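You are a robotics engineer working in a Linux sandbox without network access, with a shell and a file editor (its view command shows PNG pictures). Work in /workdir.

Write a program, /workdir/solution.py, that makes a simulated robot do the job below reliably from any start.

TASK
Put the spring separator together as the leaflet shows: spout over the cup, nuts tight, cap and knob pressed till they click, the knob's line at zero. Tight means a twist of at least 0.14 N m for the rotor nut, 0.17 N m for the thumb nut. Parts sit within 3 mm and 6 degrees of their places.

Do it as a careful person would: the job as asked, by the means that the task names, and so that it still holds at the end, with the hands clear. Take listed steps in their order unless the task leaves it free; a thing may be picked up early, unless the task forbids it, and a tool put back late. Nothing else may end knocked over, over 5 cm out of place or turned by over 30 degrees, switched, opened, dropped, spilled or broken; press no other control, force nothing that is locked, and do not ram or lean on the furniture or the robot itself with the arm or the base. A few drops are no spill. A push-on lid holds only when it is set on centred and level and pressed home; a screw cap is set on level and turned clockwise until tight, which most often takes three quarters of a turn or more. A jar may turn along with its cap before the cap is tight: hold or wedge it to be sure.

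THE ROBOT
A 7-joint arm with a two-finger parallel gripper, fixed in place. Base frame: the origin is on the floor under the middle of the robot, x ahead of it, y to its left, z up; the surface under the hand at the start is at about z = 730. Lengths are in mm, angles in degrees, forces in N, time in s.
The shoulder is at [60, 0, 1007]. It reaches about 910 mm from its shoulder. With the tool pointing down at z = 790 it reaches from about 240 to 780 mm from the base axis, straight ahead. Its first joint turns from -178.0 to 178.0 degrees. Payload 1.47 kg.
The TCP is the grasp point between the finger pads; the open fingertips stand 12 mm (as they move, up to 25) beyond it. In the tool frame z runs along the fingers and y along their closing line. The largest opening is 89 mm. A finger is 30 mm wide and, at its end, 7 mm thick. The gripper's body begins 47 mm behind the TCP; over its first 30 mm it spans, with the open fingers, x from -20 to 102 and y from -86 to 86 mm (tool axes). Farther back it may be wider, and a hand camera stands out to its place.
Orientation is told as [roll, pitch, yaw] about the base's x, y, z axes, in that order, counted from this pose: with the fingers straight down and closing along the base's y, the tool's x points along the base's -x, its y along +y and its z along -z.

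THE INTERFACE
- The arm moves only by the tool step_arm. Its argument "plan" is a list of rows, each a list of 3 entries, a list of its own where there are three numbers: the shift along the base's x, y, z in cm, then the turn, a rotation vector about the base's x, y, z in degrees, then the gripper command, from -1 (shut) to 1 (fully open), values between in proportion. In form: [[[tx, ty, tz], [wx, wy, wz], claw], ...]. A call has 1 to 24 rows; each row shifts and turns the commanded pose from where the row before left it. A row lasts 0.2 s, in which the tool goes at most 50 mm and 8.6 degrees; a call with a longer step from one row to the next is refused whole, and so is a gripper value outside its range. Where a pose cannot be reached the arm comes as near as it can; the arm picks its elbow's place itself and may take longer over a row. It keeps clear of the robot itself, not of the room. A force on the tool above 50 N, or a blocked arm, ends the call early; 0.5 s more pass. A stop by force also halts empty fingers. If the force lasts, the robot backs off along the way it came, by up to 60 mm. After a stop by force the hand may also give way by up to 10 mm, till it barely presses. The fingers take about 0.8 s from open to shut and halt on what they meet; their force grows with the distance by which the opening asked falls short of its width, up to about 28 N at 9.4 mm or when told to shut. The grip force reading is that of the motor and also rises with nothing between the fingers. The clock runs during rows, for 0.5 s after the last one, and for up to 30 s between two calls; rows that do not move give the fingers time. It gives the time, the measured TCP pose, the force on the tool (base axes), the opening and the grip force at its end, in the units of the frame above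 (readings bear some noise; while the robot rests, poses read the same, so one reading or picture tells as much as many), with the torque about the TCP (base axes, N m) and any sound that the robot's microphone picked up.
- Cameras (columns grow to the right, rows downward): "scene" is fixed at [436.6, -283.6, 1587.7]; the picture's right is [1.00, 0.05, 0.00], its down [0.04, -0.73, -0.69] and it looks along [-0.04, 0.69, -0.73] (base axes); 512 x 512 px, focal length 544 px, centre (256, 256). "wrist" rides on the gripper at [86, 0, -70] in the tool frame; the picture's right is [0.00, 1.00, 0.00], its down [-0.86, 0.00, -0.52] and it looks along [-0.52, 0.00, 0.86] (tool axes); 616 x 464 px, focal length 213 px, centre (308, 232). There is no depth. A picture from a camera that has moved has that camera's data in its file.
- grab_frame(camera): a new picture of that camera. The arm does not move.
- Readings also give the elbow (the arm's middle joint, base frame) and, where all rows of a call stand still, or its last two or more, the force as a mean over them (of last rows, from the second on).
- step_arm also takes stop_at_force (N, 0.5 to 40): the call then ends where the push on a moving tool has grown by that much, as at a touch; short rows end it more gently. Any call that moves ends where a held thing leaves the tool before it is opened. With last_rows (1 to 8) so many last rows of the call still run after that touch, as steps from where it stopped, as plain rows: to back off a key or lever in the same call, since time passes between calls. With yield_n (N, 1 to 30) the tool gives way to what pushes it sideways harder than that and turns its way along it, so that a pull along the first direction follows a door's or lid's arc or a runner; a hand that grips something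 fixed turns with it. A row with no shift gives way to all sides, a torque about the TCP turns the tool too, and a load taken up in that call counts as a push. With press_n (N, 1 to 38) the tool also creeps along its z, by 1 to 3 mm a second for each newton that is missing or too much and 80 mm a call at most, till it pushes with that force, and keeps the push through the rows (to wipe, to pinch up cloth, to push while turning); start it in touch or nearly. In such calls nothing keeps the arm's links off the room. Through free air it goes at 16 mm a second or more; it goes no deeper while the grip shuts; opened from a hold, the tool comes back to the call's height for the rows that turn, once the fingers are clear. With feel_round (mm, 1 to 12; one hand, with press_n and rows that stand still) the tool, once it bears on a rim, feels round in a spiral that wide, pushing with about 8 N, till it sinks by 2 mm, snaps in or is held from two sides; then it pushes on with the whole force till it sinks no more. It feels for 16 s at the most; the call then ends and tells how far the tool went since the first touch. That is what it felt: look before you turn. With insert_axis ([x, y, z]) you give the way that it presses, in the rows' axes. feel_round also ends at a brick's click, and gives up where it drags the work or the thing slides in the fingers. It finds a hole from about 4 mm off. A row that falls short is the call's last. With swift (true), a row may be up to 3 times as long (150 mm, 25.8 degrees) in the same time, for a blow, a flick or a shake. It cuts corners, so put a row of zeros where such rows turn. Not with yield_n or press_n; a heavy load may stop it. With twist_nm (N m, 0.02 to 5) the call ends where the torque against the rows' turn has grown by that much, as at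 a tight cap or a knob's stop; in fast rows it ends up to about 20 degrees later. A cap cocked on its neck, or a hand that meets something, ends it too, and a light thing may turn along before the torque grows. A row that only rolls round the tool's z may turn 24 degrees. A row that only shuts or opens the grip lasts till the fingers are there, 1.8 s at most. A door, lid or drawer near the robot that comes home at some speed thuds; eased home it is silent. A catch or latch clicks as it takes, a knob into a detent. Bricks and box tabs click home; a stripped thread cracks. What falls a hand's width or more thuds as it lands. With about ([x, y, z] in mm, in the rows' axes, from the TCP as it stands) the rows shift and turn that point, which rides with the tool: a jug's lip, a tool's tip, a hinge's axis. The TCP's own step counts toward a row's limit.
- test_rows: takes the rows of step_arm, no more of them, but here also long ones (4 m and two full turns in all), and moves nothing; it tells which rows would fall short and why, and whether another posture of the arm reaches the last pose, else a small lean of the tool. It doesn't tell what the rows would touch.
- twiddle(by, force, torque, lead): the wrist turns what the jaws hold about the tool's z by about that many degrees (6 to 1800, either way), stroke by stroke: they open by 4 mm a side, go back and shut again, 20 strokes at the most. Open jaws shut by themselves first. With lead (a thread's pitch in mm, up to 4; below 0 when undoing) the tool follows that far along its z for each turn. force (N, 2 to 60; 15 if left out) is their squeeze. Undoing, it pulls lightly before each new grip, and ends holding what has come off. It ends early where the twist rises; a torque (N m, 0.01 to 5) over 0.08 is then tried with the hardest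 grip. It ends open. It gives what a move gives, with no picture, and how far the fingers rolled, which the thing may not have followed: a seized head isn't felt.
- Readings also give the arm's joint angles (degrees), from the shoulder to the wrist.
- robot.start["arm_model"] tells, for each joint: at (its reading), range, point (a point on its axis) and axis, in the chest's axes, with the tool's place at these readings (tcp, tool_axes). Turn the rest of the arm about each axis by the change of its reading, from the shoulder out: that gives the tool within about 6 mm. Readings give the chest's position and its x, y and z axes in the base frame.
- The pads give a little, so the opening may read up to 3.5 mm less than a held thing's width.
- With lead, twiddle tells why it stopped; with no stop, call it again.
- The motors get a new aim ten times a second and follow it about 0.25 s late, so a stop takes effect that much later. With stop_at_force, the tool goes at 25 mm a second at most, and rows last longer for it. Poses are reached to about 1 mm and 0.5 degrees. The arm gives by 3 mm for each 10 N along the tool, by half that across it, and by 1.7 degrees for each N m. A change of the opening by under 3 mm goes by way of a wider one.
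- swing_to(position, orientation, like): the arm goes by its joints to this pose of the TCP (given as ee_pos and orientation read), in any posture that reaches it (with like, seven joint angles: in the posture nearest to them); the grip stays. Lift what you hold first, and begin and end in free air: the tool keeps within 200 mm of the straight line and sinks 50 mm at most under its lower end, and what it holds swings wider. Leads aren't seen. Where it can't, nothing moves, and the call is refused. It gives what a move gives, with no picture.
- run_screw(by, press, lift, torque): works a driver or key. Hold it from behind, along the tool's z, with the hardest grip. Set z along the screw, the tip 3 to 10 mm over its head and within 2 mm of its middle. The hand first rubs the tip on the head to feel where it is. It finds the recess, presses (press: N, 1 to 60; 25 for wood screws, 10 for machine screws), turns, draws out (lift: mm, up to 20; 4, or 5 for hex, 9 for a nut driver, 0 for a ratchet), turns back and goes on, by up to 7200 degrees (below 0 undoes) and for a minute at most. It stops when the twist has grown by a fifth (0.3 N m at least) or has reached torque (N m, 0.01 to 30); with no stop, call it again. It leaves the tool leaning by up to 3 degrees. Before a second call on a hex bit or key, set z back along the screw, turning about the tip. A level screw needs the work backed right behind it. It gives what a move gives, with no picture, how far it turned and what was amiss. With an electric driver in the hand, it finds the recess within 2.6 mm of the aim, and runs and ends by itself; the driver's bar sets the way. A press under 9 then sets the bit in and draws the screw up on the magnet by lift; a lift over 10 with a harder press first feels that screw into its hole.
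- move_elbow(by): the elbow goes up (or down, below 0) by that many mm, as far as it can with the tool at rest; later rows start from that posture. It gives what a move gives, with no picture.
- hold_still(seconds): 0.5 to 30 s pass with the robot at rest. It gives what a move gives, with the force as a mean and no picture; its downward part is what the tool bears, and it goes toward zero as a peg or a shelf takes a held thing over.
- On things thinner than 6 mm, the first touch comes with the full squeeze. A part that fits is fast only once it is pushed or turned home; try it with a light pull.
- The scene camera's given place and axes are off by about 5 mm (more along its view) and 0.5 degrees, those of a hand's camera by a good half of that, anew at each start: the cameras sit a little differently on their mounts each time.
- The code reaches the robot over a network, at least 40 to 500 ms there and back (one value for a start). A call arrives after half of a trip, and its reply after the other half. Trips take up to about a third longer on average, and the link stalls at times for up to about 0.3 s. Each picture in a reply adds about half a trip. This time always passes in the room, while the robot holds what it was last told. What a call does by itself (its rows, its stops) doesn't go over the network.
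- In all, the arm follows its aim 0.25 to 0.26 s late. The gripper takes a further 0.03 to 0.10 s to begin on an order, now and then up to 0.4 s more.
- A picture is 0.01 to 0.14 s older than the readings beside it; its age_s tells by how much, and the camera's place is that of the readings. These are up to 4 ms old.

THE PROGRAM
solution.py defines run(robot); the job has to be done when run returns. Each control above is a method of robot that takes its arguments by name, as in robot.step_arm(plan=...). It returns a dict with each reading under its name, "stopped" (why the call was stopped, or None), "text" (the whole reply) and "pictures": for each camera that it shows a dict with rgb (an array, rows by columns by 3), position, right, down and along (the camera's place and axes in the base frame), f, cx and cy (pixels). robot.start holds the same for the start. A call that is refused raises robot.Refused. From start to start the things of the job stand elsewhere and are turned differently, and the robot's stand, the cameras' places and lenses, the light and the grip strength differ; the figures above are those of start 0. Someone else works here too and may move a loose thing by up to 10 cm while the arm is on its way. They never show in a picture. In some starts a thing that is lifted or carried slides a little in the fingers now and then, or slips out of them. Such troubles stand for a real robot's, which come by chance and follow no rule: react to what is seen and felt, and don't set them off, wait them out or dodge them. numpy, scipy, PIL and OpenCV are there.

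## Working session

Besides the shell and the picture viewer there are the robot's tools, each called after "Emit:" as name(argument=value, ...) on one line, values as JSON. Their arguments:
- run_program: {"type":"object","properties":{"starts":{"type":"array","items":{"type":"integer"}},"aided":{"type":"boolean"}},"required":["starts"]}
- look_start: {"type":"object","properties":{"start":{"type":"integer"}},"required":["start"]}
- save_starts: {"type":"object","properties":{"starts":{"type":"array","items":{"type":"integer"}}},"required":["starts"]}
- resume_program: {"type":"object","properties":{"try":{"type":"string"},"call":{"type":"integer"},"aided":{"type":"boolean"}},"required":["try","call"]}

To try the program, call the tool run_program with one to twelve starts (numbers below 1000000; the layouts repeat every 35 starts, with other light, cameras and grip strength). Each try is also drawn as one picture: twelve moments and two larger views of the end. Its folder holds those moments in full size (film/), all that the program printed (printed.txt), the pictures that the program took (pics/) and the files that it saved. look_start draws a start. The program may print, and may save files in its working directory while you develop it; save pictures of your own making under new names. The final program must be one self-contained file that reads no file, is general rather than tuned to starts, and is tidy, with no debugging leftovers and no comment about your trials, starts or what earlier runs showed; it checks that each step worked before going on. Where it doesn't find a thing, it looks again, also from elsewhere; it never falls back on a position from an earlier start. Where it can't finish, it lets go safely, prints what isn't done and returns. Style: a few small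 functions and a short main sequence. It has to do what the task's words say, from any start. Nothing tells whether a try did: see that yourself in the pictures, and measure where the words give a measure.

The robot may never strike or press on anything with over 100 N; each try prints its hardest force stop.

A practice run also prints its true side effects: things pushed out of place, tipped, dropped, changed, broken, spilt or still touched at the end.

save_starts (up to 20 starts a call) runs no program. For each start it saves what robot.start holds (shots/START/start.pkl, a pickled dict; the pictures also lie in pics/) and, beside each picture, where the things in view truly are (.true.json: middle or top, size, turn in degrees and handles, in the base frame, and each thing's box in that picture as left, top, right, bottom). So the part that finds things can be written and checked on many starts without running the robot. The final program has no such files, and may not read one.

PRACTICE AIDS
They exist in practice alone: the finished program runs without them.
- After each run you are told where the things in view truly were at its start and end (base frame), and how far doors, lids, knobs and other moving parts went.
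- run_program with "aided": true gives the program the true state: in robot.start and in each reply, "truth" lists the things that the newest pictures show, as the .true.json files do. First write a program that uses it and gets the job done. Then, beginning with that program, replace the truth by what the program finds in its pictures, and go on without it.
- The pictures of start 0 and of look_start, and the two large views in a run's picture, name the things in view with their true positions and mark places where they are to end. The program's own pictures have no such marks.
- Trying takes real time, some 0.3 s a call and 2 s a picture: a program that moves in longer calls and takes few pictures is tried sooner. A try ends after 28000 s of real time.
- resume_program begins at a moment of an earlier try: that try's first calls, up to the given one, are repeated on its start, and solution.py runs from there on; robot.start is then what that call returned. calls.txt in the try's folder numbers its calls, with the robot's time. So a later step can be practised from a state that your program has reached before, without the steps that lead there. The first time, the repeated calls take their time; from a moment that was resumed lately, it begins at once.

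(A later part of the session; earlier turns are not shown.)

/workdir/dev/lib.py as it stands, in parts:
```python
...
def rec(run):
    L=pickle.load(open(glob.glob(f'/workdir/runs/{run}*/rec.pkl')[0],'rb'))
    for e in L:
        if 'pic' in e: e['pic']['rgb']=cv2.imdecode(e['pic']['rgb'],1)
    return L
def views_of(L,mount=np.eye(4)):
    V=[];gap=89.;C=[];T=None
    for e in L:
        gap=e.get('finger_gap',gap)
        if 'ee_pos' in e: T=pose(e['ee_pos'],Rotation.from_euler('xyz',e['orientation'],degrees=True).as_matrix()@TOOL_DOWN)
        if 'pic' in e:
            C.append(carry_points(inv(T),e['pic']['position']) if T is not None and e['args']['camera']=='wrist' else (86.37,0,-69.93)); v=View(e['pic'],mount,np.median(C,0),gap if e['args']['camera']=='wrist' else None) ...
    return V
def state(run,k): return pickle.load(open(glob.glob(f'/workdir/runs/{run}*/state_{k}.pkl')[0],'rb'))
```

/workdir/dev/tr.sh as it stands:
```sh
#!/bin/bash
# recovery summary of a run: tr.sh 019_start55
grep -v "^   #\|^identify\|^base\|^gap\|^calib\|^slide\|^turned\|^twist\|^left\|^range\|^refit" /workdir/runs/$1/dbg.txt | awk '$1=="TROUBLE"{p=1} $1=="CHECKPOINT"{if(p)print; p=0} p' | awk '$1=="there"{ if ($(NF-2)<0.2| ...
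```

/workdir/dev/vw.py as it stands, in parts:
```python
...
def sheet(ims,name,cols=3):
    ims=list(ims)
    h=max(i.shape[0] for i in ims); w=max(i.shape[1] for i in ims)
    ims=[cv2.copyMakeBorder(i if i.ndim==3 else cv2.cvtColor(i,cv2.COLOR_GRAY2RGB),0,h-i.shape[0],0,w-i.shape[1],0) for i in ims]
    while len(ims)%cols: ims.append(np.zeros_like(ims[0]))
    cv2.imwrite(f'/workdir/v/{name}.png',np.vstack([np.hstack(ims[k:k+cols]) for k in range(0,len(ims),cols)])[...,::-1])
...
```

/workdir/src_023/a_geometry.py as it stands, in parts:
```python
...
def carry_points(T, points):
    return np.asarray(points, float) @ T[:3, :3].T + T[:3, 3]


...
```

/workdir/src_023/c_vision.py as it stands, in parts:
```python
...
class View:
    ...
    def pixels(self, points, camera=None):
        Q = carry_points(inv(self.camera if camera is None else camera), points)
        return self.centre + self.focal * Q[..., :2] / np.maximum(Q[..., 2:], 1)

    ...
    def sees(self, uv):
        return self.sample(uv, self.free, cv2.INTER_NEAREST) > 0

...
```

Emit:
run_program(starts=[200,201,202,203,204,205,206,207,208,209], aided=true)

```text
start 200: the program ran to its end; ended at 1188 s after 549 calls; force stops 0; side effects: none; picture: runs/024_start200/film.png
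truly, at the start (base frame, mm): spacer ring middle [305.0, 454.0, 735.0], turned 116.0 degrees; rotor middle [396.0, 363.0, 743.0], turned 111.0 degrees; rotor paddle middle [492.0, 234.0, 749.0], turned 52.0 degrees; rotor paddle middle [517.0, 214.0, 749.0], turned 52.0 degrees; rotor paddle middle [543.0, 195.0, 749.0], turned 52.0 degrees; rotor paddle middle [568.0, 175.0, 749.0], turned 52.0 degrees; liner ring middle [235.0, 626.0, 750.0], turned 118.0 degrees; catch cup middle [572.0, 320.0, 750.0], turned -139.0 degrees; separator drum middle [332.0, 797.0, 774.0], turned 89.0 degrees; drum lid middle [767.0, 386.0, 744.0], turned -53.0 degrees; hopper middle [692.0, 280.0, 756.0], turned -47.0 degrees; rotor nut middle [314.0, 514.0, 741.0], turned -9.0 degrees; thumb nut middle [593.0, 391.0, 738.0], turned -46.0 degrees; thumb nut middle [662.0, 450.0, 738.0], turned -43.0 degrees; hopper cap middle [617.0, 248.0, 742.0], turned -41.0 degrees; speed knob middle [670.0, 344.0, 738.0], turned -30.0 degrees
truly, at the end (base frame, mm): spacer ring middle [545.0, 523.0, 788.0], turned 147.0 degrees; rotor middle [396.0, 363.0, 743.0], turned 111.0 degrees; rotor paddle middle [492.0, 234.0, 749.0], turned 52.0 degrees; rotor paddle middle [517.0, 214.0, 749.0], turned 52.0 degrees; rotor paddle middle [543.0, 195.0, 749.0], turned 52.0 degrees; rotor paddle middle [568.0, 175.0, 749.0], turned 52.0 degrees; liner ring middle [235.0, 626.0, 750.0], turned 118.0 degrees; catch cup middle [565.0, 348.0, 756.0], turned -135.0 degrees; separator drum middle [332.0, 797.0, 774.0], turned 89.0 degrees; drum lid middle [767.0, 386.0, 744.0], turned -53.0 degrees; hopper middle [692.0, 280.0, 756.0], turned -47.0 degrees; rotor nut middle [314.0, 514.0, 741.0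], turned -9.0 degrees; thumb nut middle [593.0, 391.0, 738.0], turned -46.0 degrees; thumb nut middle [662.0, 450.0, 738.0], turned -43.0 degrees; hopper cap middle [617.0, 248.0, 742.0], turned -41.0 degrees; speed knob middle [670.0, 344.0, 738.0], turned -30.0 degrees
cup: it has slipped out
cup: it is nowhere to be seen
cup: it is nowhere to be seen
cup: it is nowhere to be seen
cup: it is nowhere to be seen
cup: it is nowhere to be seen
left ['cup', 'knob', 'rotor', 'rotor nut', 'paddle', 'paddle', 'paddle', 'paddle', 'liner', 'drum', 'lid', 'thumb nut', 'thumb nut', 'hopper', 'cap']

start 201: the program ran to its end; ended at 2953 s after 1115 calls; force stops 0; side effects: none; picture: runs/024_start201/film.png
truly, at the start (base frame, mm): spacer ring middle [256.0, 446.0, 735.0], turned 128.0 degrees; rotor middle [264.0, 568.0, 743.0], turned 30.0 degrees; rotor paddle middle [409.0, 247.0, 749.0], turned 39.0 degrees; rotor paddle middle [430.0, 222.0, 749.0], turned 39.0 degrees; rotor paddle middle [450.0, 198.0, 749.0], turned 39.0 degrees; rotor paddle middle [470.0, 173.0, 749.0], turned 39.0 degrees; liner ring middle [165.0, 663.0, 750.0], turned -162.0 degrees; catch cup middle [351.0, 361.0, 750.0], turned -28.0 degrees; separator drum middle [278.0, 797.0, 774.0], turned 51.0 degrees; drum lid middle [680.0, 403.0, 744.0], turned -133.0 degrees; hopper middle [646.0, 238.0, 756.0], turned -119.0 degrees; rotor nut middle [151.0, 537.0, 741.0], turned 142.0 degrees; thumb nut middle [611.0, 458.0, 738.0], turned 128.0 degrees; thumb nut middle [601.0, 323.0, 738.0], turned -63.0 degrees; hopper cap middle [530.0, 236.0, 742.0], turned -49.0 degrees; speed knob middle [584.0, 177.0, 738.0], turned 7.0 degrees
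truly, at the end (base frame, mm): spacer ring middle [473.0, 523.0, 788.0], turned 158.0 degrees; rotor middle [264.0, 568.0, 743.0], turned 30.0 degrees; rotor paddle middle [409.0, 247.0, 749.0], turned 39.0 degrees; rotor paddle middle [430.0, 222.0, 749.0], turned 39.0 degrees; rotor paddle middle [450.0, 198.0, 749.0], turned 39.0 degrees; rotor paddle middle [470.0, 173.0, 749.0], turned 39.0 degrees; liner ring middle [165.0, 663.0, 750.0], turned -162.0 degrees; catch cup middle [402.0, 452.0, 766.0], turned -17.0 degrees; separator drum middle [278.0, 797.0, 774.0], turned 51.0 degrees; drum lid middle [680.0, 403.0, 744.0], turned -133.0 degrees; hopper middle [646.0, 238.0, 756.0], turned -119.0 degrees; rotor nut middle [151.0, 537.0, 741.0], turned 142.0 degrees; thumb nut middle [611.0, 458.0, 738.0], turned 128.0 degrees; thumb nut middle [601.0, 317.0, 738.0], turned -67.0 degrees; hopper cap middle [530.0, 236.0, 742.0], turned -49.0 degrees; speed knob middle [549.0, 325.0, 742.0], turned -106.0 degrees
knob: it has slipped out
knob: the fingers missed it
knob: no hold takes it to its seat
knob: no hold takes it to its seat
knob: no hold takes it to its seat
knob: no hold takes it to its seat
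left ['knob', 'rotor', 'rotor nut', 'paddle', 'paddle', 'paddle', 'paddle', 'liner', 'drum', 'lid', 'thumb nut', 'thumb nut', 'hopper', 'cap']

start 202: the program ran to its end; ended at 2670 s after 1178 calls; force stops 0; side effects: none; picture: runs/024_start202/film.png
truly, at the start (base frame, mm): spacer ring middle [95.0, 573.0, 735.0], turned 106.0 degrees; rotor middle [131.0, 453.0, 743.0], turned -12.0 degrees; rotor paddle middle [270.0, 284.0, 749.0], turned 47.0 degrees; rotor paddle middle [293.0, 262.0, 749.0], turned 47.0 degrees; rotor paddle middle [316.0, 240.0, 749.0], turned 47.0 degrees; rotor paddle middle [339.0, 218.0, 749.0], turned 47.0 degrees; liner ring middle [8.0, 694.0, 750.0], turned -164.0 degrees; catch cup middle [317.0, 378.0, 750.0], turned -49.0 degrees; separator drum middle [149.0, 820.0, 774.0], turned -167.0 degrees; drum lid middle [547.0, 493.0, 744.0], turned -21.0 degrees; hopper middle [505.0, 343.0, 756.0], turned -45.0 degrees; rotor nut middle [-15.0, 577.0, 741.0], turned 112.0 degrees; thumb nut middle [349.0, 426.0, 738.0], turned -49.0 degrees; thumb nut middle [442.0, 387.0, 738.0], turned -64.0 degrees; hopper cap middle [399.0, 340.0, 742.0], turned -35.0 degrees; speed knob middle [391.0, 241.0, 738.0], turned -74.0 degrees
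truly, at the end (base frame, mm): rotor middle [332.0, 594.0, 806.0], turned -45.0 degrees; liner ring middle [332.0, 593.0, 800.0], turned -179.0 degrees; catch cup middle [260.0, 522.0, 766.0], turned -49.0 degrees; separator drum middle [316.0, 579.0, 824.0], turned -46.0 degrees; drum lid middle [332.0, 594.0, 877.0], turned -45.0 degrees; hopper middle [505.0, 343.0, 756.0], turned -45.0 degrees; rotor nut middle [332.0, 594.0, 831.0], turned 152.0 degrees; thumb nut middle [353.0, 461.0, 738.0], turned 130.0 degrees; thumb nut middle [442.0, 387.0, 738.0], turned -64.0 degrees; hopper cap middle [399.0, 340.0, 742.0], turned -35.0 degrees; speed knob middle [301.0, 478.0, 755.0], turned -43.0 degrees; separator base middle [307.0, 569.0, 808.0], turned -45.0 degrees; paddle rest middle [304.0, 251.0, 736.0], turned -43.0 degrees
knob: it has slipped out
paddle: it has slipped out
paddle: it has slipped out
lid: it has slipped out
thumb nut: it has slipped out
thumb nut: it lies where the hand cannot turn it over
thumb nut: it lies where the hand cannot turn it over
thumb nut: it lies where the hand cannot turn it over
thumb nut: it lies where the hand cannot turn it over
thumb nut: it lies where the hand cannot turn it over
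left ['thumb nut', 'thumb nut', 'hopper', 'cap']

start 203: the program ran to its end; ended at 1066 s after 463 calls; force stops 0; side effects: none; picture: runs/024_start203/film.png
truly, at the start (base frame, mm): spacer ring middle [35.0, 467.0, 735.0], turned -167.0 degrees; rotor middle [190.0, 363.0, 743.0], turned 39.0 degrees; rotor paddle middle [237.0, 253.0, 749.0], turned 62.0 degrees; rotor paddle middle [265.0, 238.0, 749.0], turned 62.0 degrees; rotor paddle middle [294.0, 224.0, 749.0], turned 62.0 degrees; rotor paddle middle [322.0, 209.0, 749.0], turned 62.0 degrees; liner ring middle [136.0, 611.0, 750.0], turned -20.0 degrees; catch cup middle [341.0, 341.0, 750.0], turned -42.0 degrees; separator drum middle [226.0, 758.0, 774.0], turned -158.0 degrees; drum lid middle [554.0, 424.0, 744.0], turned 6.0 degrees; hopper middle [506.0, 272.0, 756.0], turned -45.0 degrees; rotor nut middle [42.0, 558.0, 741.0], turned 18.0 degrees; thumb nut middle [402.0, 382.0, 738.0], turned -14.0 degrees; thumb nut middle [459.0, 336.0, 738.0], turned -56.0 degrees; hopper cap middle [384.0, 248.0, 742.0], turned -61.0 degrees; speed knob middle [394.0, 154.0, 738.0], turned 94.0 degrees
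truly, at the end (base frame, mm): rotor middle [332.0, 523.0, 806.0], turned 45.0 degrees; rotor paddle middle [285.0, 354.0, 732.0], turned -47.0 degrees; rotor paddle middle [266.0, 238.0, 749.0], turned 62.0 degrees; rotor paddle middle [294.0, 223.0, 749.0], turned 62.0 degrees; rotor paddle middle [323.0, 208.0, 749.0], turned 62.0 degrees; liner ring middle [136.0, 611.0, 750.0], turned -20.0 degrees; catch cup middle [260.0, 451.0, 766.0], turned -17.0 degrees; separator drum middle [226.0, 758.0, 774.0], turned -158.0 degrees; drum lid middle [554.0, 424.0, 744.0], turned 6.0 degrees; hopper middle [506.0, 272.0, 756.0], turned -45.0 degrees; rotor nut middle [332.0, 523.0, 831.0], turned 31.0 degrees; thumb nut middle [402.0, 382.0, 738.0], turned -14.0 degrees; thumb nut middle [459.0, 336.0, 738.0], turned -56.0 degrees; hopper cap middle [384.0, 248.0, 742.0], turned -61.0 degrees; speed knob middle [301.0, 407.0, 755.0], turned -44.0 degrees; separator base middle [307.0, 498.0, 808.0], turned -45.0 degrees
rotor: it has slipped out
rotor nut: it has slipped out
paddle: it has slipped out
paddle: it lies where the hand cannot turn it over
paddle: it lies where the hand cannot turn it over
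paddle: it lies where the hand cannot turn it over
paddle: it lies where the hand cannot turn it over
paddle: it lies where the hand cannot turn it over
left ['paddle', 'paddle', 'paddle', 'paddle', 'liner', 'drum', 'lid', 'thumb nut', 'thumb nut', 'hopper', 'cap']

start 204: the program ran to its end; ended at 3009 s after 1400 calls; force stops 0; side effects: none; picture: runs/024_start204/film.png
truly, at the start (base frame, mm): spacer ring middle [217.0, 455.0, 735.0], turned 163.0 degrees; rotor middle [172.0, 593.0, 743.0], turned -39.0 degrees; rotor paddle middle [252.0, 368.0, 749.0], turned 28.0 degrees; rotor paddle middle [267.0, 340.0, 749.0], turned 28.0 degrees; rotor paddle middle [282.0, 311.0, 749.0], turned 28.0 degrees; rotor paddle middle [297.0, 283.0, 749.0], turned 28.0 degrees; liner ring middle [22.0, 643.0, 750.0], turned -180.0 degrees; catch cup middle [377.0, 347.0, 750.0], turned 45.0 degrees; separator drum middle [235.0, 753.0, 774.0], turned 37.0 degrees; drum lid middle [586.0, 442.0, 744.0], turned -6.0 degrees; hopper middle [357.0, 235.0, 756.0], turned 171.0 degrees; rotor nut middle [133.0, 449.0, 741.0], turned -65.0 degrees; thumb nut middle [418.0, 418.0, 738.0], turned -66.0 degrees; thumb nut middle [477.0, 348.0, 738.0], turned 52.0 degrees; hopper cap middle [443.0, 294.0, 742.0], turned -48.0 degrees; speed knob middle [464.0, 219.0, 738.0], turned 35.0 degrees
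truly, at the end (base frame, mm): rotor middle [367.0, 558.0, 806.0], turned -45.0 degrees; rotor paddle middle [389.0, 537.0, 812.0], turned -45.0 degrees; rotor paddle middle [346.0, 580.0, 812.0], turned 136.0 degrees; liner ring middle [368.0, 558.0, 800.0], turned 163.0 degrees; catch cup middle [296.0, 486.0, 766.0], turned 43.0 degrees; separator drum middle [351.0, 543.0, 824.0], turned -45.0 degrees; drum lid middle [368.0, 559.0, 877.0], turned -45.0 degrees; hopper middle [357.0, 235.0, 756.0], turned 171.0 degrees; rotor nut middle [367.0, 559.0, 831.0], turned -22.0 degrees; thumb nut middle [319.0, 607.0, 883.0], turned -25.0 degrees; thumb nut middle [391.0, 518.0, 886.0], turned 55.0 degrees; hopper cap middle [443.0, 294.0, 742.0], turned -48.0 degrees; speed knob middle [336.0, 443.0, 755.0], turned -44.0 degrees; separator base middle [342.0, 533.0, 808.0], turned -45.0 degrees; paddle rest middle [274.0, 325.0, 736.0], turned -62.0 degrees
cup: it has slipped out
knob: it has slipped out
paddle: it has slipped out
paddle: it has slipped out
paddle: it has slipped out
thumb nut: it has slipped out
thumb nut: it is nowhere to be seen
thumb nut: it is nowhere to be seen
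thumb nut: it is nowhere to be seen
thumb nut: the time is up
thumb nut: the time is up
thumb nut: the time is up
left ['thumb nut', 'hopper', 'cap']

start 205: the program ran to its end; ended at 1807 s after 706 calls; force stops 0; side effects: none; picture: runs/024_start205/film.png
truly, at the start (base frame, mm): spacer ring middle [227.0, 549.0, 735.0], turned -90.0 degrees; rotor middle [416.0, 352.0, 743.0], turned -135.0 degrees; rotor paddle middle [510.0, 202.0, 749.0], turned 47.0 degrees; rotor paddle middle [534.0, 180.0, 749.0], turned 47.0 degrees; rotor paddle middle [557.0, 158.0, 749.0], turned 47.0 degrees; rotor paddle middle [580.0, 136.0, 749.0], turned 47.0 degrees; liner ring middle [172.0, 646.0, 750.0], turned -163.0 degrees; catch cup middle [515.0, 299.0, 750.0], turned -32.0 degrees; separator drum middle [362.0, 745.0, 774.0], turned 107.0 degrees; drum lid middle [758.0, 426.0, 744.0], turned -34.0 degrees; hopper middle [717.0, 257.0, 756.0], turned -44.0 degrees; rotor nut middle [312.0, 498.0, 741.0], turned -69.0 degrees; thumb nut middle [576.0, 336.0, 738.0], turned -77.0 degrees; thumb nut middle [645.0, 297.0, 738.0], turned 136.0 degrees; hopper cap middle [592.0, 240.0, 742.0], turned -51.0 degrees; speed knob middle [668.0, 205.0, 738.0], turned 70.0 degrees
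truly, at the end (base frame, mm): spacer ring middle [545.0, 524.0, 788.0], turned -75.0 degrees; rotor middle [525.0, 481.0, 811.0], turned -65.0 degrees; rotor paddle middle [510.0, 202.0, 749.0], turned 47.0 degrees; rotor paddle middle [534.0, 180.0, 749.0], turned 47.0 degrees; rotor paddle middle [557.0, 158.0, 749.0], turned 47.0 degrees; rotor paddle middle [580.0, 136.0, 749.0], turned 47.0 degrees; liner ring middle [172.0, 646.0, 750.0], turned -163.0 degrees; catch cup middle [472.0, 451.0, 766.0], turned -16.0 degrees; separator drum middle [362.0, 745.0, 774.0], turned 107.0 degrees; drum lid middle [758.0, 426.0, 744.0], turned -34.0 degrees; hopper middle [717.0, 257.0, 756.0], turned -44.0 degrees; rotor nut middle [312.0, 498.0, 741.0], turned -69.0 degrees; thumb nut middle [576.0, 336.0, 738.0], turned -77.0 degrees; thumb nut middle [645.0, 297.0, 738.0], turned 136.0 degrees; hopper cap middle [592.0, 240.0, 742.0], turned -51.0 degrees; speed knob middle [513.0, 407.0, 755.0], turned -46.0 degrees
rotor: it has slipped out
rotor: it is nowhere to be seen
rotor: it is nowhere to be seen
rotor: it is nowhere to be seen
rotor: it is nowhere to be seen
rotor: it is nowhere to be seen
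left ['rotor', 'rotor nut', 'paddle', 'paddle', 'paddle', 'paddle', 'liner', 'drum', 'lid', 'thumb nut', 'thumb nut', 'hopper', 'cap']

start 206: the program ran to its end; ended at 1662 s after 795 calls; force stops 0; side effects: none; picture: runs/024_start206/film.png
truly, at the start (base frame, mm): spacer ring middle [159.0, 488.0, 735.0], turned 128.0 degrees; rotor middle [136.0, 586.0, 743.0], turned 37.0 degrees; rotor paddle middle [319.0, 380.0, 749.0], turned 33.0 degrees; rotor paddle middle [337.0, 353.0, 749.0], turned 33.0 degrees; rotor paddle middle [354.0, 326.0, 749.0], turned 33.0 degrees; rotor paddle middle [372.0, 299.0, 749.0], turned 33.0 degrees; liner ring middle [98.0, 716.0, 750.0], turned -43.0 degrees; catch cup middle [410.0, 405.0, 750.0], turned -72.0 degrees; separator drum middle [277.0, 768.0, 774.0], turned 30.0 degrees; drum lid middle [627.0, 471.0, 744.0], turned 142.0 degrees; hopper middle [595.0, 342.0, 756.0], turned -133.0 degrees; rotor nut middle [27.0, 623.0, 741.0], turned -102.0 degrees; thumb nut middle [285.0, 444.0, 738.0], turned -28.0 degrees; thumb nut middle [518.0, 426.0, 738.0], turned -98.0 degrees; hopper cap middle [460.0, 336.0, 742.0], turned -42.0 degrees; speed knob middle [499.0, 289.0, 738.0], turned -141.0 degrees
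truly, at the end (base frame, mm): rotor middle [403.0, 594.0, 806.0], turned 136.0 degrees; rotor paddle middle [424.0, 616.0, 812.0], turned 46.0 degrees; rotor paddle middle [381.0, 615.0, 812.0], turned 135.0 degrees; rotor paddle middle [393.0, 525.0, 782.0], turned 49.0 degrees; rotor paddle middle [425.0, 573.0, 812.0], turned -44.0 degrees; liner ring middle [98.0, 716.0, 750.0], turned -43.0 degrees; catch cup middle [331.0, 522.0, 766.0], turned -47.0 degrees; separator drum middle [277.0, 768.0, 774.0], turned 30.0 degrees; drum lid middle [627.0, 471.0, 744.0], turned 142.0 degrees; hopper middle [595.0, 342.0, 756.0], turned -133.0 degrees; rotor nut middle [403.0, 594.0, 831.0], turned -88.0 degrees; thumb nut middle [285.0, 444.0, 738.0], turned -28.0 degrees; thumb nut middle [518.0, 426.0, 738.0], turned -98.0 degrees; hopper cap middle [460.0, 336.0, 742.0], turned -42.0 degrees; speed knob middle [372.0, 478.0, 755.0], turned -44.0 degrees; separator base middle [377.0, 569.0, 808.0], turned -45.0 degrees
rotor: it has slipped out
rotor: it has slipped out
rotor nut: it has slipped out
paddle: it has slipped out
paddle: it has slipped out
paddle: the fingers missed it
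paddle: it lies where the hand cannot turn it over
paddle: it lies where the hand cannot turn it over
paddle: it lies where the hand cannot turn it over
paddle: it lies where the hand cannot turn it over
left ['paddle', 'liner', 'drum', 'lid', 'thumb nut', 'thumb nut', 'hopper', 'cap']

start 207: the program ran to its end; ended at 1838 s after 819 calls; force stops 0; side effects: none; picture: runs/024_start207/film.png
truly, at the start (base frame, mm): spacer ring middle [143.0, 403.0, 735.0], turned -107.0 degrees; rotor middle [301.0, 739.0, 743.0], turned -175.0 degrees; rotor paddle middle [345.0, 256.0, 749.0], turned 49.0 degrees; rotor paddle middle [369.0, 235.0, 749.0], turned 49.0 degrees; rotor paddle middle [394.0, 214.0, 749.0], turned 49.0 degrees; rotor paddle middle [418.0, 193.0, 749.0], turned 49.0 degrees; liner ring middle [93.0, 618.0, 750.0], turned -56.0 degrees; catch cup middle [265.0, 379.0, 750.0], turned 22.0 degrees; separator drum middle [113.0, 802.0, 774.0], turned -139.0 degrees; drum lid middle [603.0, 443.0, 744.0], turned -96.0 degrees; hopper middle [510.0, 325.0, 756.0], turned -50.0 degrees; rotor nut middle [106.0, 464.0, 741.0], turned -27.0 degrees; thumb nut middle [377.0, 395.0, 738.0], turned -47.0 degrees; thumb nut middle [345.0, 348.0, 738.0], turned 115.0 degrees; hopper cap middle [413.0, 290.0, 742.0], turned -51.0 degrees; speed knob middle [501.0, 221.0, 738.0], turned 155.0 degrees
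truly, at the end (base frame, mm): rotor middle [367.0, 559.0, 806.0], turned -135.0 degrees; rotor paddle middle [388.0, 580.0, 812.0], turned 45.0 degrees; rotor paddle middle [408.0, 412.0, 744.0], turned 47.0 degrees; rotor paddle middle [388.0, 537.0, 812.0], turned -45.0 degrees; rotor paddle middle [363.0, 489.0, 782.0], turned -178.0 degrees; liner ring middle [93.0, 618.0, 750.0], turned -56.0 degrees; catch cup middle [295.0, 487.0, 766.0], turned 36.0 degrees; separator drum middle [113.0, 802.0, 774.0], turned -139.0 degrees; drum lid middle [603.0, 443.0, 744.0], turned -96.0 degrees; hopper middle [510.0, 325.0, 756.0], turned -50.0 degrees; rotor nut middle [367.0, 559.0, 831.0], turned 4.0 degrees; thumb nut middle [375.0, 387.0, 738.0], turned -34.0 degrees; thumb nut middle [345.0, 348.0, 738.0], turned 115.0 degrees; hopper cap middle [413.0, 290.0, 742.0], turned -51.0 degrees; speed knob middle [336.0, 443.0, 755.0], turned -45.0 degrees; separator base middle [342.0, 533.0, 808.0], turned -45.0 degrees
cup: it has slipped out
knob: it has slipped out
paddle: it has slipped out
paddle: it has slipped out
paddle: it has slipped out
paddle: it lies where the hand cannot turn it over
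paddle: it lies where the hand cannot turn it over
paddle: it lies where the hand cannot turn it over
paddle: it lies where the hand cannot turn it over
paddle: it lies where the hand cannot turn it over
left ['paddle', 'paddle', 'liner', 'drum', 'lid', 'thumb nut', 'thumb nut', 'hopper', 'cap']

start 208: the program ran to its end; ended at 1044 s after 521 calls; force stops 0; side effects: none; picture: runs/024_start208/film.png
truly, at the start (base frame, mm): spacer ring middle [348.0, 359.0, 735.0], turned -108.0 degrees; rotor middle [328.0, 546.0, 743.0], turned -38.0 degrees; rotor paddle middle [462.0, 269.0, 749.0], turned 51.0 degrees; rotor paddle middle [487.0, 249.0, 749.0], turned 51.0 degrees; rotor paddle middle [512.0, 228.0, 749.0], turned 51.0 degrees; rotor paddle middle [536.0, 208.0, 749.0], turned 51.0 degrees; liner ring middle [195.0, 591.0, 750.0], turned 150.0 degrees; catch cup middle [534.0, 307.0, 750.0], turned -49.0 degrees; separator drum middle [377.0, 767.0, 774.0], turned -153.0 degrees; drum lid middle [747.0, 451.0, 744.0], turned 30.0 degrees; hopper middle [747.0, 280.0, 756.0], turned -41.0 degrees; rotor nut middle [220.0, 474.0, 741.0], turned -124.0 degrees; thumb nut middle [587.0, 351.0, 738.0], turned 26.0 degrees; thumb nut middle [650.0, 365.0, 738.0], turned 45.0 degrees; hopper cap middle [609.0, 248.0, 742.0], turned -94.0 degrees; speed knob middle [656.0, 157.0, 738.0], turned -63.0 degrees
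truly, at the end (base frame, mm): rotor middle [544.0, 523.0, 806.0], turned -45.0 degrees; rotor paddle middle [529.0, 461.0, 782.0], turned 47.0 degrees; rotor paddle middle [565.0, 545.0, 812.0], turned 45.0 degrees; rotor paddle middle [522.0, 545.0, 812.0], turned 135.0 degrees; rotor paddle middle [566.0, 502.0, 812.0], turned -45.0 degrees; liner ring middle [195.0, 591.0, 750.0], turned 150.0 degrees; catch cup middle [472.0, 451.0, 766.0], turned -45.0 degrees; separator drum middle [377.0, 767.0, 774.0], turned -153.0 degrees; drum lid middle [747.0, 451.0, 744.0], turned 30.0 degrees; hopper middle [747.0, 280.0, 756.0], turned -41.0 degrees; rotor nut middle [544.0, 523.0, 831.0], turned -130.0 degrees; thumb nut middle [587.0, 351.0, 738.0], turned 26.0 degrees; thumb nut middle [650.0, 365.0, 738.0], turned 45.0 degrees; hopper cap middle [609.0, 248.0, 742.0], turned -94.0 degrees; speed knob middle [513.0, 407.0, 755.0], turned -46.0 degrees; separator base middle [519.0, 498.0, 808.0], turned -45.0 degrees
knob: it is not where it was
paddle: it has slipped out
paddle: it has slipped out
paddle: it lies where the hand cannot turn it over
paddle: it lies where the hand cannot turn it over
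paddle: it lies where the hand cannot turn it over
paddle: it lies where the hand cannot turn it over
paddle: it lies where the hand cannot turn it over
left ['paddle', 'liner', 'drum', 'lid', 'thumb nut', 'thumb nut', 'hopper', 'cap']

start 209: the program ran to its end; ended at 1448 s after 660 calls; force stops 0; side effects: none; picture: runs/024_start209/film.png
truly, at the start (base frame, mm): spacer ring middle [260.0, 488.0, 735.0], turned -127.0 degrees; rotor middle [200.0, 583.0, 743.0], turned 13.0 degrees; rotor paddle middle [355.0, 276.0, 749.0], turned 65.0 degrees; rotor paddle middle [383.0, 263.0, 749.0], turned 65.0 degrees; rotor paddle middle [412.0, 249.0, 749.0], turned 65.0 degrees; rotor paddle middle [441.0, 236.0, 749.0], turned 65.0 degrees; liner ring middle [192.0, 805.0, 750.0], turned -108.0 degrees; catch cup middle [494.0, 355.0, 750.0], turned -49.0 degrees; separator drum middle [352.0, 664.0, 774.0], turned -141.0 degrees; drum lid middle [704.0, 451.0, 744.0], turned -153.0 degrees; hopper middle [646.0, 243.0, 756.0], turned -46.0 degrees; rotor nut middle [145.0, 674.0, 741.0], turned -156.0 degrees; thumb nut middle [556.0, 421.0, 738.0], turned 169.0 degrees; thumb nut middle [596.0, 297.0, 738.0], turned -87.0 degrees; hopper cap middle [535.0, 248.0, 742.0], turned -57.0 degrees; speed knob middle [618.0, 348.0, 738.0], turned -25.0 degrees
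truly, at the end (base frame, mm): spacer ring middle [474.0, 524.0, 788.0], turned -112.0 degrees; rotor middle [272.0, 539.0, 743.0], turned -101.0 degrees; rotor paddle middle [355.0, 276.0, 749.0], turned 65.0 degrees; rotor paddle middle [383.0, 263.0, 749.0], turned 65.0 degrees; rotor paddle middle [412.0, 249.0, 749.0], turned 65.0 degrees; rotor paddle middle [441.0, 236.0, 749.0], turned 65.0 degrees; liner ring middle [192.0, 805.0, 750.0], turned -108.0 degrees; catch cup middle [402.0, 451.0, 766.0], turned -49.0 degrees; separator drum middle [352.0, 664.0, 774.0], turned -141.0 degrees; drum lid middle [704.0, 451.0, 744.0], turned -153.0 degrees; hopper middle [646.0, 243.0, 756.0], turned -46.0 degrees; rotor nut middle [145.0, 674.0, 741.0], turned -156.0 degrees; thumb nut middle [556.0, 421.0, 738.0], turned 169.0 degrees; thumb nut middle [596.0, 297.0, 738.0], turned -87.0 degrees; hopper cap middle [535.0, 248.0, 742.0], turned -57.0 degrees; speed knob middle [442.0, 407.0, 755.0], turned -46.0 degrees
truly, parts that move: brown mailer right inner wall turns from 90 (shut) to 0 (open) degrees: 0 at the start, 0 to 0 on the way, 0 at the end
rotor: it has slipped out
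rotor: it is nowhere to be seen
rotor: it is nowhere to be seen
rotor: it is nowhere to be seen
rotor: it is nowhere to be seen
rotor: it is nowhere to be seen
left ['rotor', 'rotor nut', 'paddle', 'paddle', 'paddle', 'paddle', 'liner', 'drum', 'lid', 'thumb nut', 'thumb nut', 'hopper', 'cap']
```

```bash
cd /workdir; for s in 200 201 202 203 204 205 206 207 208 209; do echo "== $s"; grep "^DROP " runs/024_start$s/dbg.txt | tr '\n' ' '; echo; done; for s in 200 201; do echo "== $s"; dev/tr.sh 024_start$s | tail -n +2 | cut -c1-900 | head -4; done
```

```text
== 200
DROP cup [55.0, -104.0, 123.0] 
== 201
DROP knob [72.0, -103.0, 105.0] 
== 202
DROP knob [138.0, -122.0, 65.0] DROP paddle [106.0, -49.0, 159.0] DROP paddle [53.0, -82.0, 113.0] DROP lid [136.0, 59.0, 205.0] DROP thumb_nut [80.0, -69.0, 157.0] 
== 203
DROP rotor [-4.0, -54.0, 154.0] DROP rotor_nut [-109.0, -60.0, 142.0] DROP paddle [75.0, -106.0, 104.0] 
== 204
DROP cup [55.0, -110.0, 119.0] DROP knob [89.0, -107.0, 92.0] DROP paddle [81.0, -89.0, 118.0] DROP paddle [-0.0, -30.0, 170.0] DROP thumb_nut [-13.0, -1.0, 208.0] 
== 205
DROP rotor [1.0, -0.0, 214.0] 
== 206
DROP rotor [-92.0, -77.0, 194.0] DROP rotor_nut [-94.0, -51.0, 190.0] DROP paddle [92.0, -124.0, 91.0] DROP paddle [12.0, -40.0, 169.0] 
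== 207
DROP cup [24.0, -142.0, 79.0] DROP knob [95.0, -100.0, 101.0] DROP paddle [181.0, -85.0, 61.0] DROP paddle [119.0, -61.0, 125.0] DROP paddle [5.0, -8.0, 169.0] 
== 208
DROP paddle [80.0, -112.0, 106.0] DROP paddle [9.0, -37.0, 170.0] 
== 209
DROP rotor [-140.0, -73.0, 179.0] 
== 200
TROUBLE it has slipped out | EX cup 91 472.21,451.38,746.0, | REC cup [496.51,470.95,801.44] 102.29 40.53 0.18 0.0 |    TRUTH-lie [68.49,-122.95,-45.44] tilt 86 102 yaw -135.0 -37 | EX cup 108 574.52,343.67,724.0, | REC cup [564.69,347.77,755.85] 85.56 0.19 0.55 0.1 |    TRUTH-lie [0.31,0.23,0.15] tilt 86 86 yaw -135.0 44 | EX cup 125 561.7,420.03,860.0, | REC cup [538.7,445.01,872.58] 94.69 113.77 0.31 0.0 |    TRUTH-lie [26.3,-97.01,-116.58] tilt 86 95 yaw -135.0 -47 | EX cup 165 472.21,451.38,746.0, | REC cup [496.98,470.0,802.32] 101.09 41.71 0.18 0.0 |    TRUTH-lie [68.02,-122.0,-46.32] tilt 86 101 yaw -135.0 -37 | EX cup 182 575.57,353.22,736.0, | REC cup [564.79,347.83,755.84] 85.65 0.14 0.53 0.08 |    TRUTH-lie [0.21,0.17,0.16] tilt 86 86 yaw -135.0 44 | 
TROUBLE it is nowhere to be seen | EX cup 214 575.58,344.74,724.0, | REC cup [564.74,347.83,755.57] 85.52 -0.07 0.54 0.1 |    TRUTH-lie [0.26,0.17,0.43] tilt 86 86 yaw -135.0 44 | EX cup 231 561.7,420.03,860.0, | REC cup [539.01,446.14,869.65] 94.66 110.85 0.31 0.0 |    TRUTH-lie [25.99,-98.14,-113.65] tilt 86 95 yaw -135.0 -47 | EX cup 271 575.57,353.22,736.0, | REC cup [564.83,347.7,755.59] 85.59 -0.09 0.53 0.08 |    TRUTH-lie [0.17,0.3,0.41] tilt 86 86 yaw -135.0 44 | 
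TROUBLE it is nowhere to be seen | EX cup 305 575.58,344.74,724.0, | REC cup [564.83,347.71,756.06] 85.55 0.4 0.53 0.09 |    TRUTH-lie [0.17,0.29,-0.06] tilt 86 86 yaw -135.0 44 | EX cup 322 560.64,418.96,860.0, | REC cup [537.88,445.55,868.4] 95.22 109.43 0.31 0.0 |    TRUTH-lie [27.12,-97.55,-112.4] tilt 86 95 yaw -135.0 -48 | EX cup 362 575.57,353.22,736.0, | REC cup [564.74,347.67,755.82] 85.71 0.1 0.54 0.07 |    TRUTH-lie [0.26,0.33,0.18] tilt 86 86 yaw -135.0 44 | 
TROUBLE it is nowhere to be seen | EX cup 396 575.58,344.74,724.0, | REC cup [564.78,347.76,755.99] 85.7 0.28 0.55 0.09 |    TRUTH-lie [0.22,0.24,0.01] tilt 86 86 yaw -135.0 44 | EX cup 413 560.64,418.96,860.0, | REC cup [538.29,445.53,868.97] 94.92 110.08 0.31 0.0 |    TRUTH-lie [26.71,-97.53,-112.97] tilt 86 95 yaw -135.0 -48 | EX cup 454 574.51,352.16,736.0, | REC cup [564.78,347.7,755.68] 85.59 0.0 0.53 0.07 |    TRUTH-lie [0.22,0.3,0.32] tilt 86 86 yaw -135.0 44 | 
== 201
TROUBLE it has slipped out | EX knob 117 442.35,407.07,746.7, | mark [np.float64(0.39397476613521576),np.float64(0.249232679605484)] | REC knob [454.04,433.37,755.45] 93.25 12.96 0.23 0.32 |    TRUTH-lie [123.96,-102.37,-13.45] tilt 89 93 yaw -8.0 88 | EX knob 136 443.84,853.39,730.0, | mark [np.float64(0.45154571533203125),np.float64(0.19433932565152645)] | REC knob [444.82,842.31,744.94] 89.95 2.86 0.28 0.72 |    TRUTH-lie [133.18,-511.31,-2.94] tilt 89 90 yaw -8.0 57 | EX knob 155 424.01,373.81,725.5, | mark [np.float64(0.17131397128105164),np.float64(0.09265600144863129)] | REC knob [400.05,387.21,749.05] 103.39 5.62 0.25 0.63 |    TRUTH-lie [177.95,-56.21,-7.05] tilt 89 103 yaw -8.0 -48 | EX knob 171 571.49,330.5,735.5, | mark [np.float64(0.40971994400024414),np.float64(0.6219654977321625)] | REC knob [598.63,326.81,742.48] 58.79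 -2.27 0.37 0.86 |    TRUTH-lie [-20.63,4.19,-0.48] ti
TROUBLE the fingers missed it | there thumb nut 5.87 0.62 0.63 0.97 | EX knob 331 570.43,329.44,725.5, | mark [np.float64(0.22515714168548584),np.float64(0.3187412619590759)] | REC knob [575.7,328.57,741.71] 157.19 0.3 0.37 0.91 |    TRUTH-lie [0.3,1.43,0.29] tilt 89 157 yaw -18.0 164 | EX knob 347 601.21,313.57,725.5, | mark [np.float64(0.2732069492340088),np.float64(0.5463597178459167)] | REC knob [575.66,329.03,741.34] 89.46 -0.84 0.6 0.46 |    TRUTH-lie [0.34,0.97,0.66] tilt 89 89 yaw -18.0 -17 | EX thumb_nut 364 599.78,316.64,730.0, | REC thumb nut [600.24,317.04,738.0] 0.0 0.0 0.57 0.75 |    TRUTH-lie [0.76,-0.04,0.0] tilt 0 0 yaw -67.0 0 | PLAN turn knob 89.46 89.46 0.0 0.0 130.68 40.0 17.19 [541.85,327.41,742.1] | EX knob 394 541.85,327.41,742.1, | mark [np.float64(0.5361538082361221),np.float64(0.10281020402908325)] | REC knob [549.09,324.05,741.73] 89.56 -0.43 0.62 0.85 |    TR
TROUBLE no hold takes it to its seat | PLAN turn knob 89.24 89.24 0.0 0.0 -50.09 -50.05 24.17 [541.85,327.41,742.1] | EX knob 584 541.85,327.41,742.1, | mark [np.float64(0.5301198661327362),np.float64(0.11155593395233154)] | REC knob [549.43,324.67,741.91] 89.45 -0.24 0.64 0.86 |    TRUTH-lie [-0.43,0.33,0.09] tilt 90 89 yaw -107.0 -109 | PLAN turn knob 89.45 89.45 0.0 0.0 -50.78 -50.04 24.17 [541.85,327.41,742.06] | EX knob 613 541.85,327.41,742.06, | mark [np.float64(0.4932052195072174),np.float64(0.10053014755249023)] | REC knob [550.23,326.02,741.73] 89.53 -0.42 0.64 0.87 |    TRUTH-lie [-0.23,0.98,0.27] tilt 90 90 yaw -106.0 -109 | PLAN turn knob 89.53 89.53 0.0 0.0 -51.46 -50.05 24.15 [541.85,327.41,742.08] | EX knob 642 541.85,327.41,742.08, | mark [np.float64(0.4768069386482239),np.float64(0.09974884986877441)] | REC knob [550.04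,324.26,741.93] 89.28 -0.24 0.64 0.9 |    TRUTH-lie
TROUBLE no hold takes it to its seat | PLAN turn knob 89.6 89.6 0.0 0.0 -50.67 -50.04 24.15 [541.85,327.41,742.08] | EX knob 774 541.85,327.41,742.08, | mark [np.float64(0.501638650894165),np.float64(0.1005900502204895)] | REC knob [549.91,323.95,741.79] 89.34 -0.4 0.63 0.89 |    TRUTH-lie [0.09,0.05,0.21] tilt 90 89 yaw -107.0 -109 | PLAN turn knob 89.34 89.34 0.0 0.0 -51.1 -50.04 24.15 [541.85,327.41,742.09] | EX knob 803 541.85,327.41,742.09, | mark [np.float64(0.5445210486650467),np.float64(0.09179556369781494)] | REC knob [549.93,324.41,741.91] 89.0 -0.34 0.64 0.88 |    TRUTH-lie [0.07,0.59,0.09] tilt 90 89 yaw -107.0 -110 | PLAN turn knob 89.0 89.0 0.0 0.0 -50.89 -50.04 24.16 [541.85,327.41,742.09] | EX knob 832 541.85,327.41,742.09, | mark [np.float64(0.518543541431427),np.float64(0.11833274364471436)] | REC knob [549.61,324.53,741.69] 89.47 -0.48 0.64 0.88 |    TRUTH-lie [0.39,0.
```

```bash
cd /workdir; cat dev/vw.py; cat > dev/w1.py <<'E'
from lib import *
import sys
ims=[]
for s,name in ((200,'catch cup'),(201,'speed knob'),(202,'thumb nut'),(203,'rotor paddle'),(204,'thumb nut'),(205,'rotor'),(206,'rotor paddle'),(207,'rotor paddle'),(208,'rotor paddle'),(209,'rotor')):
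    at={200:(565,348,756),201:(549,325,742),202:(353,461,738),203:(285,354,732),204:(391,518,886),205:(525,481,811),206:(393,525,782),207:(363,489,782),208:(529,461,782),209:(272,539,743)}[s]
    L=rec(f'024_start{s}'); V=views_of(L,state(f'024_start{s}',5)['mount'])
    t0=max(e['n'] for e in L)-150
    c=[v for v in V if v.n>t0 and v.sees(v.pixels([at]))[0]]
    v=min(c,key=lambda v:norm(v.camera[:3,3]-at))
    t=min([t for t in v.truth if t['name']==name],key=lambda t:norm(np.array(t['centre'])-at))
    print(s,v.n,t['centre'],t['tilt'],t['yaw'],t['foot_top_z'],carry_points(inv(state(f'024_start{s}',5)['base']),t['centre']).round())
    u=v.pixels([at])[0]; im=cv2.getRectSubPix(v.image.astype(np.uint8),(200,200),tuple(map(float,u))); ims.append(cv2.resize(im,None,fx=1.5,fy=1.5,interpolation=cv2.INTER_CUBIC))
sheet(ims,'a',5)
E
dev/py w1.py
```

```text
import pickle,cv2,numpy as np,glob
def load(run):
    return pickle.load(open(glob.glob(f'/workdir/runs/{run}*/log.pkl')[0],'rb'))
def pic(x): return list(x['pictures'].values())[0]
def sheet(ims,name,cols=3):
    ims=list(ims)
    h=max(i.shape[0] for i in ims); w=max(i.shape[1] for i in ims)
    ims=[cv2.copyMakeBorder(i if i.ndim==3 else cv2.cvtColor(i,cv2.COLOR_GRAY2RGB),0,h-i.shape[0],0,w-i.shape[1],0) for i in ims]
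    while len(ims)%cols: ims.append(np.zeros_like(ims[0]))
    cv2.imwrite(f'/workdir/v/{name}.png',np.vstack([np.hstack(ims[k:k+cols]) for k in range(0,len(ims),cols)])[...,::-1])
def crop(im,u,v,r,s=3):
    im=cv2.copyMakeBorder(im,r,r,r,r,0); u=int(u);v=int(v)
    return cv2.resize(im[v:v+2*r,u:u+2*r],None,fx=s,fy=s,interpolation=cv2.INTER_CUBIC)
def proj(p,X):
    d=np.asarray(X,float)-p['position']; z=d@p['along']
    return np.stack([p['cx']+p['f']*(d@p['right'])/z,p['cy']+p['f']*(d@p['down'])/z],-1)
200 476 [565.0, 348.0, 756.0] 86 -135.0 [726.0, 786.0] [ 139. -110.   26.]
201 1069 [551.0, 325.0, 742.0] 90 -106.0 [726.0, 759.0] [195. -85.  12.]
202 1109 [353.0, 461.0, 738.0] 180 130.0 [730.0, 746.0] [109. -79.   8.]
203 394 [285.0, 354.0, 732.0] 90 -47.0 [730.0, 734.0] [  86. -153.    2.]
204 1265 [391.0, 518.0, 886.0] 90 55.0 [872.0, 901.0] [ 45. -12. 156.]
205 574 [525.0, 481.0, 811.0] 34 -65.0 [768.0, 855.0] [ 16. -44.  81.]
206 646 [393.0, 525.0, 782.0] 90 49.0 [780.0, 784.0] [ 42. -56.  52.]
207 807 [363.0, 489.0, 782.0] 90 -178.0 [780.0, 784.0] [ 47. -52.  52.]
208 450 [529.0, 461.0, 782.0] 90 47.0 [780.0, 784.0] [ 34. -54.  52.]
209 614 [272.0, 539.0, 743.0] 180 -101.0 [730.0, 756.0] [-154. -131.   13.]
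```

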